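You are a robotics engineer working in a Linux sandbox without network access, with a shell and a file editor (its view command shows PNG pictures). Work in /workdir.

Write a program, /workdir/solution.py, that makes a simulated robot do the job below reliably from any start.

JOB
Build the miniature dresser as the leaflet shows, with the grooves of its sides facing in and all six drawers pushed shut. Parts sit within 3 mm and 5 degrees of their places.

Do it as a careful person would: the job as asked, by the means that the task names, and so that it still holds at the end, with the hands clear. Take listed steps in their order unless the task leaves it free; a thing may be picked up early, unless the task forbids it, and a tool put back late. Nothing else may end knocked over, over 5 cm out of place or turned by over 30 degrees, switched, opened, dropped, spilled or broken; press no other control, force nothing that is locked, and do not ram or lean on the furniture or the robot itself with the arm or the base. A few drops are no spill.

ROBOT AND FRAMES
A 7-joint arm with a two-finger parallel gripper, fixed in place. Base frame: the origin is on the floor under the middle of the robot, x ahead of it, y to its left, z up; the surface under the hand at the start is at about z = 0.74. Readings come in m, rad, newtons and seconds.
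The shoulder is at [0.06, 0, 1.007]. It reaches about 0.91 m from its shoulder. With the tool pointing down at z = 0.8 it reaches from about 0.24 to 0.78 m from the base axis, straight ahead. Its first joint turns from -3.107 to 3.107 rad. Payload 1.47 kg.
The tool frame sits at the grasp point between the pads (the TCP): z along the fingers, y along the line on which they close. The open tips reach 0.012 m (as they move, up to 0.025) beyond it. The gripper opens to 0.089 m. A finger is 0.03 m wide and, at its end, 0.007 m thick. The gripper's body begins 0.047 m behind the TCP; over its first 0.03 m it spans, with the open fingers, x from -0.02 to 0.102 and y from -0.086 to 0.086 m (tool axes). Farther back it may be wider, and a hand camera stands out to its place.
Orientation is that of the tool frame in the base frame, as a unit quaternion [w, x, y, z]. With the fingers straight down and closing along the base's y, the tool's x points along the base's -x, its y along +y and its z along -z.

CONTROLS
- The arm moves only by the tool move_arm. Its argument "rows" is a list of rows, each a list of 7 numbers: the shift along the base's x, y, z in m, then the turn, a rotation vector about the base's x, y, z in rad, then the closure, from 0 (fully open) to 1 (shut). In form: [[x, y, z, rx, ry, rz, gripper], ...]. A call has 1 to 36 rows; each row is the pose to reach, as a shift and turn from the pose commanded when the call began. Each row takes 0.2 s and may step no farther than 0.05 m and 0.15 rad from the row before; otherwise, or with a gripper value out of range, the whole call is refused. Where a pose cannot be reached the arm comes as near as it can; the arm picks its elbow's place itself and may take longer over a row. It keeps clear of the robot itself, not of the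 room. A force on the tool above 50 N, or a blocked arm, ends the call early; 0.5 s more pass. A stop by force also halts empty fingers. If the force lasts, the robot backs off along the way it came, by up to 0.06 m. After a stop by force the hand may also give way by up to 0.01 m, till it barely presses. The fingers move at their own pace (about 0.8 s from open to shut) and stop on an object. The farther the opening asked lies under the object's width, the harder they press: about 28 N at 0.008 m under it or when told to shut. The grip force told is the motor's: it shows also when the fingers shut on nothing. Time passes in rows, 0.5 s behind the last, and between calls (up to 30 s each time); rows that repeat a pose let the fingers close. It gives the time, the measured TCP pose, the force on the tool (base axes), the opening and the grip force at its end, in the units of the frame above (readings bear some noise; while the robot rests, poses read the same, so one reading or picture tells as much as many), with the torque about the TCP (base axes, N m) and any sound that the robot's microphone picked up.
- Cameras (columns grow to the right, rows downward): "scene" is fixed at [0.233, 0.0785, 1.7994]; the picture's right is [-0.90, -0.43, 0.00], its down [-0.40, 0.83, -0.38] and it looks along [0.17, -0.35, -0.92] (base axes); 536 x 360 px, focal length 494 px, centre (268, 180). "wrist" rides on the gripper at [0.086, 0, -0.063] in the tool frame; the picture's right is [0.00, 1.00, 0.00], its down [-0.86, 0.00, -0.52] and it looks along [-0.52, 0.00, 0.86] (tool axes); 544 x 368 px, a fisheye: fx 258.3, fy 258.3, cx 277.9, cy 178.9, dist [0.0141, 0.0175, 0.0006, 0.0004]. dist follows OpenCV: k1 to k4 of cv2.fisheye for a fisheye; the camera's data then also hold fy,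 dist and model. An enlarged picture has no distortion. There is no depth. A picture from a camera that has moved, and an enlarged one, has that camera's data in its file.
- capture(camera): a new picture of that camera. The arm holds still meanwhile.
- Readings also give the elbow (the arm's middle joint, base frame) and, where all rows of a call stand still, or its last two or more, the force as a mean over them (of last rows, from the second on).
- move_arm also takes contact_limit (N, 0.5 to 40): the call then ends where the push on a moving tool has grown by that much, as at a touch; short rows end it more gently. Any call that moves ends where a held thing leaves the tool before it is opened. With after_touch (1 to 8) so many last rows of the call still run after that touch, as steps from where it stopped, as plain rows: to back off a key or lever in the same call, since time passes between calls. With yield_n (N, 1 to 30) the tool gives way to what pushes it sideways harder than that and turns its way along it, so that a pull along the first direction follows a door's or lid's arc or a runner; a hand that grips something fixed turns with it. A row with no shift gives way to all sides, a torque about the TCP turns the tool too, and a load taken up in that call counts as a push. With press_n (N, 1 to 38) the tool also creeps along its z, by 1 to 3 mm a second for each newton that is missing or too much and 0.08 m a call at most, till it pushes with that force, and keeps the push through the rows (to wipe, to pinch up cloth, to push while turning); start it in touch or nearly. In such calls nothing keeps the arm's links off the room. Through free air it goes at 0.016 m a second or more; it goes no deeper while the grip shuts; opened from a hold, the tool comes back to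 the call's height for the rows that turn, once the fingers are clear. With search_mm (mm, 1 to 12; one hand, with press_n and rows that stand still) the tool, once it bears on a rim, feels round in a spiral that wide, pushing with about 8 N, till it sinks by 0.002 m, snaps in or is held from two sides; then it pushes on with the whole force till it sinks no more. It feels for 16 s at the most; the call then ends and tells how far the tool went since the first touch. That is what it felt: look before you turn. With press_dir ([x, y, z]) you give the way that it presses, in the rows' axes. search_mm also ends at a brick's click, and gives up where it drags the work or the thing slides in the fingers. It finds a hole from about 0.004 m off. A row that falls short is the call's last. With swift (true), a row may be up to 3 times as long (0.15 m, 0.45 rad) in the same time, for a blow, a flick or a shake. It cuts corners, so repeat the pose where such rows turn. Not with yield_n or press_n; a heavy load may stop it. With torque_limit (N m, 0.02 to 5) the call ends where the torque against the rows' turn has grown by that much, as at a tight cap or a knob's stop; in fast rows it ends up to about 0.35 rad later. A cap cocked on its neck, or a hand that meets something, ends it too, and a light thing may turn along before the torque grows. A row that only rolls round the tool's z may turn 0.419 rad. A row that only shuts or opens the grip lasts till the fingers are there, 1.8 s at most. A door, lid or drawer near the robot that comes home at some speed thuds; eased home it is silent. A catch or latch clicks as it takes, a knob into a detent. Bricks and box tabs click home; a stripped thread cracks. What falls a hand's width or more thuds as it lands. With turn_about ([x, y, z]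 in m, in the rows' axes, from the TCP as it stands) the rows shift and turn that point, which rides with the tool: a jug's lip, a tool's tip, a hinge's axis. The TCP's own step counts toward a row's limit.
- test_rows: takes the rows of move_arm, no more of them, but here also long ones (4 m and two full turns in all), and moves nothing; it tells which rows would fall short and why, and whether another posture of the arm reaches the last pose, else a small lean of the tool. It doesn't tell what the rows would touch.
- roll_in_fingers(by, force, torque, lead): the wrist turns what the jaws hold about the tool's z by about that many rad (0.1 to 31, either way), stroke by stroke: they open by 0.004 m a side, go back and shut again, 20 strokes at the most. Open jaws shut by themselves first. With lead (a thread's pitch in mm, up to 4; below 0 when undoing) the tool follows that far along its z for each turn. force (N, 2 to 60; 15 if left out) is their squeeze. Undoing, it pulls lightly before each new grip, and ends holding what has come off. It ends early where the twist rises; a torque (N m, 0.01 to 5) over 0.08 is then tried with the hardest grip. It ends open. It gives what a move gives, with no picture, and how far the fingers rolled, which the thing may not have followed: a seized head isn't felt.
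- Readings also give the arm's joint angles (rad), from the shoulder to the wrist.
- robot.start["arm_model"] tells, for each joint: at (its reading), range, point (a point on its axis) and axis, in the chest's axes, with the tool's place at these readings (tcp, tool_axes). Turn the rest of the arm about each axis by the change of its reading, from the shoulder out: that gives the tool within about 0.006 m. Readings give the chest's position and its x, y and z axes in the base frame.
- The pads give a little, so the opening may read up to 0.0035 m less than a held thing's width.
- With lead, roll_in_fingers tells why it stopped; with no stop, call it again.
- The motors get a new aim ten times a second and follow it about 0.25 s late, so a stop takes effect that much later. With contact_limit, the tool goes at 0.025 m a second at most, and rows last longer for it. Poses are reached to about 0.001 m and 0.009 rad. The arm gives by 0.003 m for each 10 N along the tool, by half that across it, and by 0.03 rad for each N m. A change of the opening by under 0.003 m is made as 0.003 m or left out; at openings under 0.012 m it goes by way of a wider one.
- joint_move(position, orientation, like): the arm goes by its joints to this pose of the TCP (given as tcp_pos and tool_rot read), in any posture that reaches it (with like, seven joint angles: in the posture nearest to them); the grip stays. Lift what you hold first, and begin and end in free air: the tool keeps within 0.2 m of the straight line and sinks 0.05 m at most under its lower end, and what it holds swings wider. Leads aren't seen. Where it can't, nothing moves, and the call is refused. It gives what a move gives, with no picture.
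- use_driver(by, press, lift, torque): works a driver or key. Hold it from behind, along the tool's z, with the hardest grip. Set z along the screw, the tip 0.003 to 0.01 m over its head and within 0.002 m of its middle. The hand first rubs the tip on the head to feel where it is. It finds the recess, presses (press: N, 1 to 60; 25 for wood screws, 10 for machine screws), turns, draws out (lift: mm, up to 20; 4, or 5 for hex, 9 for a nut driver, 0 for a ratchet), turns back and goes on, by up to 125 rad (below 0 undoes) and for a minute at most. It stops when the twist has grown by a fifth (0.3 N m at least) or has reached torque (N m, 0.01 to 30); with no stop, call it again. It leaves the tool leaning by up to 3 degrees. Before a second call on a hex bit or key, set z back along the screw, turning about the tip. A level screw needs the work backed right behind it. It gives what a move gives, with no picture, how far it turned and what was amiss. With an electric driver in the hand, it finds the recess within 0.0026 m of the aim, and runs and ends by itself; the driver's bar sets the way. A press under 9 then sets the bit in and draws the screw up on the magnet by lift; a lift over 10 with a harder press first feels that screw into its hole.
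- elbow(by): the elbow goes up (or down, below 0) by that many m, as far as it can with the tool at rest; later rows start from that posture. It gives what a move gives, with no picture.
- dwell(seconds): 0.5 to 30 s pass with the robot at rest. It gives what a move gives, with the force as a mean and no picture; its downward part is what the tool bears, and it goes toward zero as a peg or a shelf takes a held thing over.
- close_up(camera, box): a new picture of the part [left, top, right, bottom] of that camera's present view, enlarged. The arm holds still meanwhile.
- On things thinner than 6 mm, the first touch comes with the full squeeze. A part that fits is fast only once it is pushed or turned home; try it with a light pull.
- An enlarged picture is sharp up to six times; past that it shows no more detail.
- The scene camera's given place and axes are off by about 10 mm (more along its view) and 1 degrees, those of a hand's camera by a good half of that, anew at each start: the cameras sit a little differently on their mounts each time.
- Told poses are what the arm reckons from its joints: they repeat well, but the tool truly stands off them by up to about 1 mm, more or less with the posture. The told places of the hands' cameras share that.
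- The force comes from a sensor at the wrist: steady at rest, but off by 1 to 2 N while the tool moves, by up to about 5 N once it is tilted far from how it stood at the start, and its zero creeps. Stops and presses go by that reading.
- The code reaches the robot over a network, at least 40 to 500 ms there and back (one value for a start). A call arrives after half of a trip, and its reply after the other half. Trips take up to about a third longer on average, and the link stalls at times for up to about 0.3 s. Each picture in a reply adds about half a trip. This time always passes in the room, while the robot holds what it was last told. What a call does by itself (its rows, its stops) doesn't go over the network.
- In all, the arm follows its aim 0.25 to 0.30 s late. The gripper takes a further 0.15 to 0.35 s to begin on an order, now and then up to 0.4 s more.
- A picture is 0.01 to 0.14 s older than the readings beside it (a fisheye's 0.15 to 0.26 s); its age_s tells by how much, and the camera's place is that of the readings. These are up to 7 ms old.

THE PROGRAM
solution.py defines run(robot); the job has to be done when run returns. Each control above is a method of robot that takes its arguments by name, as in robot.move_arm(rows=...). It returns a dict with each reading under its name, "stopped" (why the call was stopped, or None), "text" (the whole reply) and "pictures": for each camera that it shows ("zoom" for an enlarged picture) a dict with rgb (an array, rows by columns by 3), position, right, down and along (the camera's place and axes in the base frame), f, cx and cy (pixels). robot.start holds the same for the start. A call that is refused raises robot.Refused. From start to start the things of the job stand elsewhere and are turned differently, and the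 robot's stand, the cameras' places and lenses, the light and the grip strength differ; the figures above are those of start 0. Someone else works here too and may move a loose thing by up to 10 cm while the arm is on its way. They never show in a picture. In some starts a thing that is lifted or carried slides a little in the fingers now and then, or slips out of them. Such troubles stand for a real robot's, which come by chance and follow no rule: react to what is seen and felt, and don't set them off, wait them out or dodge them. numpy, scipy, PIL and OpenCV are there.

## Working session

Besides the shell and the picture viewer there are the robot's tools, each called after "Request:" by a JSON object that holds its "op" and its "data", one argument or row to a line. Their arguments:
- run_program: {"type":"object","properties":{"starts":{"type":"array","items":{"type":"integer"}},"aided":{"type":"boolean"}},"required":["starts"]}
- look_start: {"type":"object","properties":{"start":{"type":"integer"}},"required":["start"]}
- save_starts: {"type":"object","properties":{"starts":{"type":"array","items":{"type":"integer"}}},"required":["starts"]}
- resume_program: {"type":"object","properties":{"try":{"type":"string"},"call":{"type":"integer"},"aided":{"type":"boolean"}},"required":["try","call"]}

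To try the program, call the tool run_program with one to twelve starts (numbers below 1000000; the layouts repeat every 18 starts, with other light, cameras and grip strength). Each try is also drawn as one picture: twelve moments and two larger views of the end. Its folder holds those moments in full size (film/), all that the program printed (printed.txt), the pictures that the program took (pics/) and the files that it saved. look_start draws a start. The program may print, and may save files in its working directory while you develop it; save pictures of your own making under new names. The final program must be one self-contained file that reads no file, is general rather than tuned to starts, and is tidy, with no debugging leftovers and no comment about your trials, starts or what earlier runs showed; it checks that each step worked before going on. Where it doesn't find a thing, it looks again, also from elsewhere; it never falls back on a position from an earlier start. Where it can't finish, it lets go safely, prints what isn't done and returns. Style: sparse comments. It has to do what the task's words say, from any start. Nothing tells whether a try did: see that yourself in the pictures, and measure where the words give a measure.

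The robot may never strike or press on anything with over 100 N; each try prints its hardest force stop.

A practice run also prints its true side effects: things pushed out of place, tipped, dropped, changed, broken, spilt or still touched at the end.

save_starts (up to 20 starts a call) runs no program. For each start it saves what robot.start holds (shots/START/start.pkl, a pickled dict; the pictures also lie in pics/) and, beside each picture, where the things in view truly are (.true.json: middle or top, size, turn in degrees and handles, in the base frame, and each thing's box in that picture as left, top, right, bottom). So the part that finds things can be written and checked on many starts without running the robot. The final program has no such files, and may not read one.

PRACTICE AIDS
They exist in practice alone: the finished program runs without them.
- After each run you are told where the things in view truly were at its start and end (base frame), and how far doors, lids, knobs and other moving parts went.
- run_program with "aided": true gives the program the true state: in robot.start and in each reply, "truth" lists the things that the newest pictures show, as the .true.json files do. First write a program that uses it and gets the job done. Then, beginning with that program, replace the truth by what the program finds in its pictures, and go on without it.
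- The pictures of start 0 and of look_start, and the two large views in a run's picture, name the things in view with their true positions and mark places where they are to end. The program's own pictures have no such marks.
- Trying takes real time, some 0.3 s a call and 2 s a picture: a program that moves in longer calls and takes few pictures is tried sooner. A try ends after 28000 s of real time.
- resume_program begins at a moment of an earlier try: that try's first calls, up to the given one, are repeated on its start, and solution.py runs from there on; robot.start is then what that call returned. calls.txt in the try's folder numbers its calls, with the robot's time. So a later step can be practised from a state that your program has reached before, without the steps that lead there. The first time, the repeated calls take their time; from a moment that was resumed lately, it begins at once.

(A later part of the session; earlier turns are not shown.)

```bash
cd /workdir && ls && wc -l src/*.py && cat src/10_geom.py src/20_parts.py src/25_kinds.py
```

```text
dev
mk.sh
pics
runs
shots
solution.py
src
start0
tmp
  179 src/10_geom.py
   78 src/20_parts.py
  111 src/25_kinds.py
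  174 src/30_vision.py
  104 src/35_search.py
  161 src/40_arm.py
  165 src/50_bench.py
  169 src/60_scout.py
  145 src/65_plan.py
  237 src/70_job.py
 1523 total
"""Builds the miniature dresser: finds each part in pictures, fits it by sight and touch, and checks it."""
import collections
import copy
import itertools

import cv2
import numpy as np
from scipy.optimize import least_squares
from scipy.spatial import ConvexHull, cKDTree
from scipy.spatial.transform import Rotation
from scipy.stats import theilslopes

MM = 0.001
DEG = np.pi / 180
inv = np.linalg.inv
norm = np.linalg.norm


# ---------------------------------------------------------------- frames

def frame(rot=None, pos=(0, 0, 0)):
    m = np.eye(4)
    if rot is not None:
        m[:3, :3] = rot
    m[:3, 3] = pos
    return m


def shift(x=0.0, y=0.0, z=0.0):
    """A translation given in mm."""
    return frame(pos=(x * MM, y * MM, z * MM))


def turn(axis, degrees):
    return frame(Rotation.from_euler(axis, degrees, degrees=True).as_matrix())


def twist(d):
    return frame(cv2.Rodrigues(np.array(d[3:6], float))[0], d[:3])


def rotvec(m):
    return Rotation.from_matrix(m[:3, :3]).as_rotvec()


def apply(m, points):
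    return points @ m[:3, :3].T + m[:3, 3]


def gap(a, b):
    """Distance (mm) and angle (degrees) between two poses."""
    d = inv(a) @ b
    return norm(d[:3, 3]) / MM, norm(rotvec(d)) / DEG


def level(m):
    return frame(pos=m[:3, 3]) @ turn("z", np.arctan2(m[1, 0], m[0, 0]) / DEG)


def spread(*values):
    """Three lengths in mm and three angles in degrees, as a vector in m and rad."""
    return np.array(values, float) * np.repeat([MM, DEG], 3)


# ---------------------------------------------------------------- solids

class Solid:
    """A convex solid through a row of polygons (mm)."""

    def __init__(self, rings):
        rings = np.array(rings, float) * MM
        self.points = rings.reshape(-1, 3)
        self.edges = np.array([(r[i - 1], r[i]) for r in rings for i in range(len(r))]
                              + [pair for a, b in zip(rings, rings[1:]) for pair in zip(a, b)])
        self.planes = np.unique(ConvexHull(self.points).equations.round(7), axis=0)

    def depth(self, points):
        """Negative inside; outside it is a lower bound of the distance."""
        return (points @ self.planes[:, :3].T + self.planes[:, 3]).max(axis=-1)

    def span(self, eye, points, grow):
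        """Where each ray from the eye (0) to its point (1) enters and leaves the solid."""
        room = grow - self.planes[:, :3] @ eye - self.planes[:, 3]
        rate = (points - eye) @ self.planes[:, :3].T
        t = room / np.where(np.abs(rate) < 1e-12, 1e-12, rate)
        return np.where(rate <= -1e-12, t, 0).max(axis=1), np.where(rate > -1e-12, t, 1).min(axis=1).clip(None, 1)


def pm(width, middle=0.0):
    return middle - width / 2, middle + width / 2


def loft(axis, *sections):
    """A solid through rectangles, each given by its place along the axis and its two other ranges."""
    return Solid([[np.insert(np.array([u[i], v[j]], float), axis, at) for i, j in ((0, 0), (1, 0), (1, 1), (0, 1))]
                  for at, u, v in sections])


def box(x, y, z):
    return loft(2, (z[0], x, y), (z[1], x, y))


def lathe(height, *sections):
    """A round solid along y, from pairs of place and radius."""
    angles = np.arange(12) * np.pi / 6
    return Solid([np.c_[r * np.cos(angles), y + 0 * angles, height + r * np.sin(angles)] for y, r in sections])


class Body:
    """Convex solids less holes."""

    def __init__(self, solids, holes=()):
        self.solids, self.holes = list(solids), list(holes)
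        self.corners = np.vstack([s.points for s in self.solids])
        self.low, self.high = self.corners.min(axis=0), self.corners.max(axis=0)
        self.middle = (self.low + self.high) / 2
        self.radius = norm(self.corners - self.middle, axis=1).max()

    def distance(self, points):
        """A lower bound of the points' least distance from the solids, in mm."""
        near = points[((points > self.low - 0.03) & (points < self.high + 0.03)).all(axis=1)]
        return min(30.0, *(s.depth(near).min() / MM for s in self.solids)) if len(near) else 30.0

    def contains(self, points):
        inside = np.any([s.depth(points) < 1e-7 for s in self.solids], axis=0)
        for hole in self.holes:
            inside &= hole.depth(points) > 1e-6
        return inside

    def hides(self, eye, points):
        """Which points this body hides from the eye (all in its own frame)."""
        hidden = np.zeros(len(points), bool)
        cuts = [h.span(eye, points, 0.05 * MM) for h in self.holes]
        for solid in self.solids:
            a, b = solid.span(eye, points, -0.05 * MM)
            inside = b - a
            for c, d in cuts:
                inside = inside - (np.minimum(b, d) - np.maximum(a, c)).clip(0)
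            hidden |= inside > 1e-4
        return hidden


class Shape(Body):
    """A body with short edge pieces for matching against pictures, and surface points for clearance."""

    def __init__(self, solids, holes=()):
        super().__init__(solids, holes)
        segments = np.vstack([s.edges for s in self.solids + self.holes])
        lengths = norm(segments[:, 1] - segments[:, 0], axis=1)
        counts = np.ceil(lengths / MM - 1e-6).astype(int)
        edge = np.repeat(np.arange(len(counts)), counts)
        rank = np.concatenate([np.arange(n) for n in counts])
        share = (rank + 0.5) / counts[edge]
        along = (segments[edge, 1] - segments[edge, 0]) / lengths[edge, None]
        points = segments[edge, 0] + along * (share * lengths[edge])[:, None]
        u = np.cross(along, [0.36, 0.48, 0.8])
        u /= norm(u, axis=1)[:, None]
        angles = np.arange(32) * np.pi / 16 + 0.05
        around = u[:, None] * np.cos(angles)[:, None] + np.cross(along, u)[:, None] * np.sin(angles)[:, None]
        wood = self.contains(points[:, None] + 0.08 * MM * around)
        bend = np.abs(wood.mean(axis=1) - 0.5) * 360
        keep = (bend > 15) & (bend < 170)
        keep &= np.isin(np.arange(len(keep)), np.unique(points.round(6), axis=0, return_index=True)[1])
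        self.points, self.along, self.around, self.wood = points[keep], along[keep], around[keep], wood[keep]
        self.rank, self.bend, self.length = (rank - counts[edge] // 2)[keep], bend[keep], lengths[edge][keep] / MM
        self.group, self.stress = np.abs(self.along).argmax(axis=1), np.ones(3)
        grid = np.stack(np.meshgrid(*(np.linspace(a, b, 2 + int((b - a) / (6 * MM)))
                                      for a, b in zip(self.low, self.high))), axis=-1).reshape(-1, 3)
        self.skin = np.vstack([self.corners, self.points[self.rank % 4 == 0], grid[self.contains(grid)]])
        core = np.random.default_rng(0).uniform(self.low + 1.5 * MM, self.high - 1.5 * MM, (400, 3))
        self.core = core[self.contains(core)][:120]

    def stressed(self, *stress):
        """The same shape, with its edges along x, y and z counting by these factors."""
        other = copy.copy(self)
        other.stress = np.array(stress)
        return other


# ---------------------------------------------------------------- the kit and the hand (mm)
# The dresser's frame lies in the middle of the base's top: x to the right, y to the back, z up.

WORKTOP, BOARD, TABLE, ABOVE_ALL = 740.0, -20.0, -29.0, 105.0
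STANDOFF = 60.0
HEIGHT, GROOVES, GROOVE = 90.2, (29.5, 61.2), 5.1
DOWN = frame([[0, -1, 0], [-1, 0, 0], [0, 0, -1]])
CAMERA = frame([[0, -0.856, -0.517], [1, 0, 0], [0, -0.517, 0.856]], (0.086, 0, -0.063))


def panel(thick, faces):
    return Shape([box(pm(thick), pm(48), (0, HEIGHT)),
                  loft(2, (-12.8, pm(thick - 4), pm(28)), (-9.8, pm(thick), pm(32)), (0, pm(thick), pm(32))),
                  loft(2, (HEIGHT, pm(thick), pm(20)), (HEIGHT + 7, pm(thick), pm(20)),
                       (HEIGHT + 10, pm(thick - 4), pm(16)))],
                 [box(pm(3, s * (thick - 3) / 2), pm(48), pm(GROOVE, z)) for s in faces for z in GROOVES])


def rail():
    xs = np.linspace(-62, 62, 13)
    tops = 16.4 + 4.6 * np.cos(xs * np.pi / 62)
    return Shape([loft(0, (a, pm(5), (0, h)), (b, pm(5), (0, k))) for a, b, h, k in zip(xs, xs[1:], tops, tops[1:])]
                 + [loft(2, (-8, pm(11.4, x), pm(2.4)), (-6, pm(14, x), pm(5)), (0, pm(14, x), pm(5)))
                    for x in (-31, 31)])


MORTISES = ((-61, 8.5), (0, 10.5), (61, 8.5))
BASE = Shape([box(pm(148), pm(66), (BOARD, 0))],
             [box(pm(w, x), pm(32.5, -3), (-14, 0)) for x, w in MORTISES] + [box(pm(130.6), pm(4.5, 23.6), (-12, 0))])
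SIDE, DIVIDER, RAIL = panel(8, [1]), panel(10, [-1, 1]), rail()
BACK = Shape([loft(2, (0, pm(128.3), pm(2.3)), (1.6, pm(130), pm(4)), (100.4, pm(130), pm(4)),
                   (102, pm(130), pm(2.3)))])
TOP = Shape([box(pm(144), pm(58), (0, 9))],
            [box(pm(w, x), pm(20.5, -2), (0, 9)) for x, w in MORTISES]
            + [box(pm(14.5, x), pm(5.5, 19), (0, 9)) for x in (-31, 31)])
SHELF = Shape([loft(1, (-24, pm(55), pm(2.1)), (-22.2, pm(57.4), pm(4.5)), (22.2, pm(57.4), pm(4.5)),
                    (24, pm(55), pm(2.1)))])
DRAWER = Shape([loft(1, (-24, pm(51), (0, 26)), (21.75, pm(51), (0, 26)), (24, pm(48), (1.5, 24.5)))],
               [box(pm(45), (-19.1, 19.4), (3, 26))])
KNOB = [lathe(13, (-32, 3.3), (-29.6, 4.45), (-27, 2)), lathe(13, (-27, 2), (-24, 2))]
DECK = box(pm(846), (-222, 99), (TABLE, BOARD))


def leaflet(left, right, foot):
    """The room that the leaflet takes up as it leans back on its stand."""
    return loft(2, (TABLE, (left, right), (foot, foot + 210)), (275, (left, right), (foot + 165, foot + 210)))


def tip(opening):
    """How far the fingertips reach beyond the TCP at this opening."""
    return np.sqrt(55 ** 2 - (opening / 2 - 9) ** 2) - 30


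class Hand(Body):
    """Fingers, gripper, camera and wrist at one opening, in the tool's frame."""

    made = {}

    def __init__(self, opening):
        end, solids = tip(opening), []
        for s in (-1, 1):
            def out(a, b):
                return sorted((s * (opening / 2 + a), s * (opening / 2 + b)))
            solids += [box(pm(30), out(0, 7), (end - 20, end)), box(pm(30), out(0, 13), (end - 42, end - 20)),
                       box(pm(36), out(2, 19), (-50, end - 39)), box(pm(24), out(2, 34), (-62, end - 52))]
        self.shown = Body(solids + [box((-20, 48), pm(70), (-60, -47))])
        super().__init__(solids + [box(pm(40), pm(max(110, opening + 84)), (-77, -47)),
                                   box((20, 102), pm(44), (-90, -47)), box(pm(84), pm(120), (-150, -77)),
                                   box(pm(130), pm(130), (-320, -150))])

    @classmethod
    def at(cls, opening):
        key = round(opening)
        if key not in cls.made:
            cls.made[key] = cls(key)
        return cls.made[key]


class Grasp:
    """A hold on a part: the tool's pose in the part's frame, and the width between the pads."""

    def __init__(self, pose, width, cost=0.0):
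        self.pose, self.width, self.cost = pose, width, cost


def pinch(pads, side, lean, width, cost):
    """A grasp from the middle of the pads, the camera's side (0 is the front) and the lean towards it."""
    return Grasp(shift(*pads) @ turn("z", side) @ DOWN @ turn("y", -lean) @ shift(z=10 - tip(width)), width, cost)


def handles(shape):
    """Grasps all round a small part, for moving it to a better place."""
    size, found = (shape.high - shape.low) / MM, []
    for side, lean in itertools.product((0, 90, 180, 270), (0, 20, -20, 45, -45, 135, -135)):
        width, depth = size[:2] if side % 180 == 0 else size[1::-1]
        corner = [0, -np.sign(lean) * (depth / 2 - 9) * (abs(lean) > 20), np.sign(90 - abs(lean)) * (size[2] / 2 - 6)]
        if width < 70:
            found.append(pinch(shape.middle / MM + apply(turn("z", side), corner), side, lean, width, abs(lean) / 45))
    return found


class Kind:
    """A sort of part: its shape, wood and number, the turns that leave it the same, how it rests and is held."""

    def __init__(self, name, shape, wood, count=0, same="", rests=(), grasps=(), extra=None):
        self.name, self.shape, self.wood, self.count = name, shape, np.array(wood), count
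        self.rests, self.grasps = rests, list(grasps)
        self.bulk = Shape(shape.solids + extra, shape.holes) if extra else shape
        self.same = [np.eye(4)] + [self.turned(axis, 180) for axis in same]
        width, depth, _ = shape.high - shape.low
        self.turns = [self.turned("z", yaw) @ self.turned("x", flip) for flip in (0, 180)
                      for yaw in range(0, 360, 90 if abs(width - depth) < 5 * MM else 180)]
        self.twins = [self]

    def turned(self, axis, degrees):
        centre = frame(pos=self.shape.middle)
        return centre @ turn(axis, degrees) @ inv(centre)


# Hues as log(R/G) and log(G/B) less the board's, each with its spread.
RED, DARK, PALE = ((0.42, 0.12), (0.12, 0.16)), ((0.08, -0.08), (0.07, 0.05)), ((0.07, 0.14), (0.1, 0.11))
UPRIGHT, BACK_DOWN, SIDE_DOWN = np.eye(4), turn("x", -90), turn("y", 90)
BY_EDGES = [pinch((0, 0, HEIGHT - below), side, lean, 48, abs(lean) / 25) for side in (90, 270)
            for lean, below in ((0, 22), (12, 22), (-12, 22), (25, 22), (-25, 22), (45, 12), (-45, 12))]

KINDS = {k.name: k for k in (
    Kind("base", BASE, DARK),
    Kind("side", SIDE, RED, 2, "", [(UPRIGHT, 0), (SIDE_DOWN, 0)], BY_EDGES),
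    Kind("divider", DIVIDER, RED, 1, "z", [(UPRIGHT, 0), (SIDE_DOWN, 0)], BY_EDGES),
    Kind("back", BACK, PALE, 1, "xyz", [(turn("x", 3), 0), (BACK_DOWN, 0)],
         [pinch((x, 0, 87), side, lean, 4, abs(lean) / 25 + (x * (180 - side) < 0) / 2)
          for x in (-31, 31) for side in (90, 270) for lean in (0, 12, -12, 22, -22)]),
    Kind("top", TOP, DARK, 1, "y", [(UPRIGHT, 9), (UPRIGHT, 0)],
         [pinch((0, 0, 8), side, lean, 58, abs(lean) / 15) for side in (90, 270) for lean in (0, 10, -10)]),
    Kind("shelf", SHELF, PALE, 4, "xyz", [(UPRIGHT, 9), (UPRIGHT, 0)],
         [pinch((0, -25, 5.3), 0, lean, 57.4, abs(lean - 10) / 10) for lean in (10, 6, 14, 0)]),
    Kind("drawer", DRAWER, PALE, 6, "", [(UPRIGHT, 0), (UPRIGHT, -9), (BACK_DOWN, 0), (turn("x", 180), 0)],
         [pinch((0, -21, z), 0, lean, 51, abs(lean - 15) / 15)
          for lean, z in ((15, 18), (8, 17), (25, 19.5), (35, 20.5))], KNOB),
    Kind("rail", RAIL, RED, 1, "z", [(UPRIGHT, 0), (BACK_DOWN, 0)],
         [pinch((0, 0, 15), side, lean, 5, abs(lean) / 20) for side in (90, 270) for lean in (0, 12, -12)]))}
KINDS["side"].twins = KINDS["divider"].twins = [KINDS["side"], KINDS["divider"]]
HANDLES = {KINDS[name]: handles(KINDS[name].shape) for name in ("top", "shelf", "drawer")}
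HANDLES[KINDS["drawer"]] += [pinch(pads, side + about, lean, wall, 1 + abs(lean) / 45)
                             for pads, side, wall in (((-24, 0, 25), 0, 3), ((24, 0, 25), 0, 3), ((0, 21.7, 25), 90, 4.6))
                             for about in (0, 180) for lean in (0, 18, -18)]


class Slot:
    """Where a part belongs. It engages `stroke` mm before its seat and is let go at one of the `stops`."""

    def __init__(self, name, seat, stroke, stops=(0,), aside=0.0):
        self.name, self.kind, self.seat = name, KINDS[name.split()[-1]], seat
        self.stroke, self.stops, self.slides = stroke, stops, stops[0] > 0
        self.out = np.array([0, -1, 0] if self.slides else [0, 0, 1])
        self.approach = shift(y=aside) @ self.at(stroke + 15)

    def at(self, out):
        return shift(*(self.out * out)) @ self.seat


COLUMNS = (("left", -31), ("right", 31))
FLOORS = (0.0, *(z + 2.0 for z in GROOVES))
SLOTS = ([Slot("left side", shift(-61, -3), 12.8), Slot("right side", shift(61, -3) @ turn("z", 180), 12.8),
          Slot("divider", shift(0, -3), 12.8), Slot("back", shift(0, 23.6, -12), 12, aside=4),
          Slot("top", shift(0, -1, HEIGHT), 10)]
         + [Slot(f"{tier} {column} shelf", shift(x, -3, z), 48, (17, 23, 28))
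            for tier, z in zip(("lower", "upper"), GROOVES) for column, x in COLUMNS]
         + [Slot(f"{tier} {column} drawer", shift(x, -3, z + 0.4), 48, (23, 29))
            for tier, z in zip(("bottom", "middle", "upper"), FLOORS) for column, x in COLUMNS]
         + [Slot("rail", shift(0, 18, HEIGHT + 9), 8)])


class Part:
    def __init__(self, kind, pose):
        self.kind, self.pose, self.slot, self.moves = kind, pose, None, 0

    @property
    def centre(self):
        return apply(self.pose, self.kind.shape.middle)

    @property
    def corners(self):
        return apply(self.pose, self.kind.bulk.corners)

    def shown_in(self, views, share=0.5):
        return [v for v in views if v.within(v.project(self.corners)).mean() > share]
```

```bash
cd /workdir && cat src/30_vision.py src/35_search.py
```

```text
# ---------------------------------------------------------------- pictures

class View:
    """A picture with its camera's pose in the base frame and, for the wrist camera, the tool's."""

    def __init__(self, picture, tool=None, opening=0.0):
        self.rgb, self.tool, self.opening = picture["rgb"], tool, opening
        self.f, self.centre = picture["f"], np.array([picture["cx"], picture["cy"]]) - 0.5
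        self.fisheye = np.array(picture["dist"]) if picture.get("model") == "fisheye" else None
        rot = Rotation.from_matrix(np.c_[picture["right"], picture["down"], picture["along"]]).as_matrix()
        self.told = self.pose = frame(rot, picture["position"])
        self.size = np.array(self.rgb.shape[1::-1])
        self.smooth = cv2.GaussianBlur(self.rgb.astype(np.float32), (0, 0), 0.7)

    def mounted(self, error):
        """The camera's pose once the error of its mount (tool frame) is allowed for."""
        return self.tool @ error @ inv(self.tool) @ self.told

    def pixels(self, points):
        """Pixels of points given in the camera's frame."""
        if self.fisheye is None:
            return points[:, :2] / points[:, 2:].clip(1e-3) * self.f + self.centre
        r = norm(points[:, :2], axis=1).clip(1e-9)
        t = np.arctan2(r, points[:, 2])
        t = t * (1 + sum(k * t ** (2 * i + 2) for i, k in enumerate(self.fisheye)))
        return points[:, :2] * (t / r)[:, None] * self.f + self.centre

    def project(self, points):
        return self.pixels(apply(inv(self.pose), np.atleast_2d(points)))

    def within(self, pixels, margin=3):
        ok = ((pixels > margin) & (pixels < self.size - 1 - margin)).all(axis=-1)
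        if self.fisheye is not None:
            ok &= norm(pixels - self.centre, axis=-1) < 1.05 * self.f
        return ok

    def sample(self, pixels):
        flat = pixels.reshape(pixels.shape[0], -1, 2).astype(np.float32)
        colours = cv2.remap(self.smooth, flat, None, cv2.INTER_LINEAR, borderMode=cv2.BORDER_REPLICATE)
        return colours.reshape(*pixels.shape[:-1], 3)


class Trace:
    """The visible edge pieces of a shape in one view, with the picture's edges found across each."""

    def __init__(self, view, shape, seen_from, covers, reach):
        self.view, self.reach = view, reach
        eye = inv(seen_from)[:3, 3]
        pixels = view.pixels(apply(seen_from, shape.points))
        step = view.pixels(apply(seen_from, shape.points + MM * shape.along)) - pixels
        scale = norm(step, axis=1)
        stride = np.round(7 / scale.clip(0.3)).clip(1).astype(int)
        index = np.flatnonzero((shape.rank % stride == 0) & (scale > 0.25) & view.within(pixels))
        index = index[~shape.hides(eye, shape.points[index])]
        for other, seen in covers:
            back = inv(seen)
            index = index[~other.hides(back[:3, 3], apply(back @ seen_from, shape.points[index]))]
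        self.points, self.pixels = shape.points[index], pixels[index]
        self.group = shape.group[index]
        tangent = step[index] / scale[index, None]
        self.normal = tangent[:, ::-1] * [-1, 1]
        beyond = np.einsum("nkd,nd->nk", shape.around[index], self.points - eye).argmax(axis=1)
        outline = ~shape.wood[index, beyond]
        self.weight = np.where(outline, 1.0, np.interp(shape.bend[index], (25, 35, 50, 55), (0.02, 0.3, 0.3, 0.6)))
        self.weight *= np.where(shape.wood[index].mean(axis=1) > 0.5, 0.4, 1.0)
        self.weight *= shape.stress[self.group] * np.minimum(1, (shape.length * scale)[index] / 5)
        apart = self.pixels[:, None] - self.pixels
        in_line = (np.abs((apart * self.normal).sum(axis=2)) < 1.5) & (np.abs(self.normal @ self.normal.T) > 0.97)
        self.weight /= (in_line * (1 - norm(apart, axis=2) / 7).clip(0)).sum(axis=1).clip(1)
        self.strength = self.place = np.zeros((0, 2 * reach + 1))
        if len(index):
            self.scan(tangent, np.minimum(3.0, 0.5 * (scale * stride)[index]))

    def scan(self, tangent, half):
        offsets = np.arange(-self.reach - 2, self.reach + 3)
        grid = (self.pixels[:, None, None] + offsets[:, None, None] * self.normal[:, None, None]
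                + np.linspace(-1, 1, 5)[:, None] * (tangent * half[:, None])[:, None, None])
        colour = self.view.sample(grid).mean(axis=2)
        slope = norm(colour[:, 2:] - colour[:, :-2], axis=2)
        level = (colour[:, 2:] + colour[:, :-2]).mean(axis=2) / 2
        left, mid, right = slope[:, :-2], slope[:, 1:-1], slope[:, 2:]
        contrast = (mid - 1.5).clip(0) / (level[:, 1:-1] + 25)
        peak = (mid > left) & (mid >= right) & self.view.within(grid[:, 2:-2, 2], 1)
        self.strength = peak * contrast ** 2 / (contrast ** 2 + 0.09 ** 2)
        self.place = offsets[2:-2] + peak * 0.5 * (right - left) / (2 * mid - left - right).clip(1e-6)

    def offsets(self, seen_from):
        return ((self.view.pixels(apply(seen_from, self.points)) - self.pixels) * self.normal).sum(axis=1)


class Fit:
    """Fits parameters to pictures. Each sight is (view, shape, parameters -> pose in the camera, covers)."""

    def __init__(self, sights, sigma, start=None, search=True):
        self.sights, self.sigma = sights, np.asarray(sigma, float)
        self.d = np.zeros(len(self.sigma)) if start is None else np.array(start, float)
        self.support, self.balance, self.evidence, self.count, self.error = 0.0, 0.0, 0.0, 0, self.sigma
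        if search and self.trace(None):
            self.search()
            if self.trace(6):
                self.search(0.25)
        for widths in ((2.5, 1.8, 1.3), (1.3, 1.0, 0.8, 0.8)):
            if self.trace(7):
                for width in widths:
                    self.refine(width)

    def trace(self, reach):
        """Looks across the edges as they now lie, and takes their motion as linear in the parameters."""
        traces, rates = [], []
        nudges = 0.01 * np.diag(self.sigma)
        if reach is None:
            if not self.trace(1):
                return False
            reach = int(np.clip(3 * np.percentile(norm(self.rate, axis=1), 90), 6, 90))
        for view, shape, seen_from, covers in self.sights:
            t = Trace(view, shape, seen_from(self.d), covers, reach)
            traces.append(t)
            rates.append(np.transpose([t.offsets(seen_from(self.d + n)) for n in nudges]) * 100)
        self.traces, self.reach, self.rate, self.at = traces, reach, np.vstack(rates), self.d / self.sigma
        self.strength, self.place = np.vstack([t.strength for t in traces]), np.vstack([t.place for t in traces])
        self.weight, self.group = np.concatenate([t.weight for t in traces]), np.concatenate([t.group for t in traces])
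        self.count = len(self.weight)
        return self.count >= 8

    def table(self, width):
        """For each edge piece and offset, how well a picture edge bears it out."""
        best = self.strength.copy()
        for k in range(1, int(2.5 * width) + 1):
            fade = np.exp(-0.5 * (k / width) ** 2)
            best[:, k:] = np.maximum(best[:, k:], fade * self.strength[:, :-k])
            best[:, :-k] = np.maximum(best[:, :-k], fade * self.strength[:, k:])
        return np.pad(best * self.weight[:, None], ((0, 0), (1, 1))).astype(np.float32)

    def search(self, size=1.0):
        """Random search that narrows down on several of its best guesses at once."""
        rng = np.random.default_rng(0)
        rows = np.arange(0, self.count, 1 + self.count // 350)
        rate, n = self.rate[rows], len(self.at)
        gain, axes = np.linalg.eigh(rate.T @ rate / len(rows))
        pixels = np.sqrt(gain.clip(1e-9))
        width = max(1.0, min(self.reach / 8, size * pixels.max() / 2.5))
        steps = np.minimum(1.3 * size, self.reach / 2 / pixels)
        seeds, each = self.at[None], 6000
        while True:
            guesses = seeds[:, None] + (rng.normal(size=(len(seeds), each, n)) * steps) @ axes.T
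            guesses = np.vstack([seeds, guesses.reshape(-1, n)])
            cells = np.rint((guesses - self.at) @ rate.T).astype(int).clip(-self.reach - 1, self.reach + 1)
            score = self.table(width)[rows, cells + self.reach + 1].sum(axis=1) / self.weight[rows].sum()
            order = np.argsort(0.004 * (guesses ** 2).sum(axis=1) - score)[:300]
            seeds = guesses[order[:1]]
            for g in guesses[order]:
                if len(seeds) < 10 and norm((seeds - g) @ axes * pixels, axis=1).min() > 1.5 * width:
                    seeds = np.vstack([seeds, g])
            if width < 0.8:
                break
            steps, each, width = np.minimum(0.7 * size, 0.8 * width / pixels), 350, 0.75 * width
        self.d = seeds[0] * self.sigma

    def refine(self, width):
        x = self.d / self.sigma
        miss = self.place - (self.rate @ (x - self.at))[:, None]
        vote = self.strength * np.exp(-0.5 * (miss / width) ** 2)
        best = np.arange(self.count), vote.argmax(axis=1)
        self.miss, self.vote = miss[best], vote[best]
        w = self.vote * self.weight / 2.0 ** 2
        information = self.rate.T @ (self.rate * w[:, None]) + np.eye(len(x))
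        self.d = (x + np.linalg.solve(information, self.rate.T @ (w * self.miss) - x)) * self.sigma
        self.error = np.sqrt(np.diag(inv(information))) * self.sigma
        self.support = float(self.vote @ self.weight / self.weight.sum())
        self.evidence = float((self.vote - 0.4) @ self.weight)
        votes, totals = (np.bincount(self.group, w, 3) for w in (self.vote * self.weight, self.weight))
        self.balance = float(np.exp(np.log((votes + 0.5) / (totals + 3)).mean()))


# ---------------------------------------------------------------- finding things

def resting(shape, rot, lift=0.0):
    """The pose of a shape that rests with this turn on the board, or this far (mm) above it."""
    x, y, _ = apply(rot, shape.middle)
    return frame(pos=(-x, -y, (BOARD + lift) * MM - apply(rot, shape.corners)[:, 2].min())) @ rot


class Template:
    """A resting shape's edges as seen from above, in three groups by their direction."""

    LAYER = 4.5

    def __init__(self, shape, rot, lift=0.0):
        self.rest = resting(shape, rot, lift)
        eyes = [apply(inv(self.rest), np.array([0.13 * np.cos(a), 0.13 * np.sin(a), 0.33])) for a in np.arange(8) * 0.785]
        index = np.flatnonzero((shape.rank % (6 if shape.radius > 0.05 else 5) == 0) & (shape.bend > 40))
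        seen = np.mean([~shape.hides(eye, shape.points[index]) for eye in eyes], axis=0)
        seen *= np.where(shape.wood[index].mean(axis=1) > 0.5, 0.4, 1.0)
        index, seen = index[seen > 0.3], seen[seen > 0.3]
        points, along = apply(self.rest, shape.points[index]) / MM, shape.along[index] @ rot[:3, :3].T
        self.upright = np.abs(along[:, 2]) > 0.8
        layer = (points[:, 2] - BOARD) / self.LAYER
        self.layer = np.rint(np.where(self.upright, 4 * np.rint(layer / 4), layer)).astype(int)
        self.points, self.angle = points[:, :2], np.arctan2(along[:, 1], along[:, 0])
        self.group = np.abs(along).argmax(axis=1)
        totals = np.bincount(self.group, seen, 3)
        self.weight, self.power = seen / totals[self.group], np.sqrt(totals) / np.sqrt(totals).sum()
        self.radius = norm(self.points, axis=1).max()


class Chart:
    """The edges of several views laid onto level planes over an area (mm, in the frame `home`)."""

    def __init__(self, views, home, area, pitch=2.0):
        self.views, self.home, self.pitch, self.layers = views, home, pitch, {}
        self.xs, self.ys = (np.arange(a, b, pitch) for a, b in area)
        self.tensors = [self.tensor(view) for view in views]

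    def tensor(self, view):
        """For each pixel: how surely it lies on an edge, times the edge's direction; and whether it counts."""
        height = view.pose[2, 3] - self.home[2, 3]
        scale = view.f * MM * max(0.5, -view.pose[2, 2]) / height
        light = np.log(view.smooth + 25)
        gx, gy = (cv2.Sobel(light, cv2.CV_32F, *order, scale=0.25) for order in ((1, 0), (0, 1)))
        tensor = np.dstack([(a * b).mean(axis=2) for a, b in ((gx, gx), (gx, gy), (gy, gy))])
        tensor /= tensor[..., :1] + tensor[..., 2:] + 0.07 ** 2
        tensor = cv2.GaussianBlur(tensor, (0, 0), max(0.4, 0.45 * self.pitch * scale))
        valid = view.within(np.dstack(np.meshgrid(*map(np.arange, view.size)))).astype(np.uint8)
        for solid in Hand.at(view.opening).shown.solids if view.tool is not None else ():
            outline = view.project(apply(view.tool, solid.points)).clip(-3000, 3000).astype(np.int32)
            cv2.fillConvexPoly(valid, cv2.convexHull(outline), 0)
        return np.dstack([tensor, cv2.erode(valid, np.ones((7, 7)))]).astype(np.float32)

    def layer(self, index):
        """Evidence at one height: for level edges (two maps, by twice their angle) and for upright ones."""
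        if index not in self.layers:
            x, y = np.meshgrid(self.xs, self.ys)
            points = np.stack([x, y, 0 * x + BOARD + index * Template.LAYER], axis=-1) * MM
            total, count = np.zeros((3, *x.shape), np.float32), 0.1
            for view, tensor in zip(self.views, self.tensors):
                pixels = view.project(apply(self.home, points.reshape(-1, 3))).reshape(*x.shape, 2)
                pixels = pixels.clip(-1e4, 1e4).astype(np.float32)
                a, b, c, valid = np.moveaxis(cv2.remap(tensor, pixels, None, cv2.INTER_LINEAR), -1, 0)
                (uy, vy), (ux, vx) = (np.moveaxis(np.gradient(pixels, axis=k), -1, 0) for k in (0, 1))
                xx, xy, yy = (a * p * r + b * (p * s + q * r) + c * q * s
                              for p, q, r, s in ((ux, vx, ux, vx), (ux, vx, uy, vy), (uy, vy, uy, vy)))
                gain = valid * (a + c) / (xx + yy + 1e-9)
                cos, sin = (yy - xx) * gain, -2 * xy * gain
                eye = apply(inv(self.home), view.pose[:3, 3]) / MM
                ray = 2 * np.arctan2(y - eye[1], x - eye[0])
                total += [cos, sin, cos * np.cos(ray) + sin * np.sin(ray)]
                count = count + valid
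            self.layers[index] = (total / count).astype(np.float32)
        return self.layers[index]

    def find(self, template, count):
        """The best places for a template, as (score, pose)."""
        edge = int(template.radius / self.pitch) + 2
        maps = {k: np.pad(self.layer(k), ((0, 0), (edge, edge), (edge, edge))) for k in set(template.layer)}
        rows, columns = len(self.ys), len(self.xs)
        best, yaws = np.full((rows, columns), -1, np.float32), np.zeros((rows, columns))
        for yaw in np.linspace(0, 2 * np.pi, 4 * int(template.radius / self.pitch + 1), endpoint=False):
            rot = np.array([[np.cos(yaw), -np.sin(yaw)], [np.sin(yaw), np.cos(yaw)]])
            cells = np.rint(template.points @ rot.T / self.pitch).astype(int) + edge
            angle = 2 * (template.angle + yaw)
            gains = np.c_[np.cos(angle), np.sin(angle), 0 * angle]
            gains = np.where(template.upright[:, None], [0, 0, 1], gains) * template.weight[:, None]
            sums = np.zeros((3, rows, columns), np.float32)
            for (i, j), layer, gain, group in zip(cells, template.layer, gains, template.group):
                for k in np.flatnonzero(np.abs(gain) > 0.1 * np.abs(gain).max()):
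                    cv2.scaleAdd(maps[layer][k, j:j + rows, i:i + columns], gain[k], sums[group], sums[group])
            score = np.exp(np.tensordot(template.power.astype(np.float32), np.log(sums.clip(0.01)), 1))
            yaws[score > best] = yaw
            best = np.maximum(best, score)
        found = []
        for _ in range(count):
            j, i = np.unravel_index(best.argmax(), best.shape)
            pose = self.home @ shift(self.xs[i], self.ys[j]) @ turn("z", yaws[j, i] / DEG) @ template.rest
            found.append((float(best[j, i]), pose))
            cv2.circle(best, (int(i), int(j)), int(22 / self.pitch), -1, -1)
        return found
```

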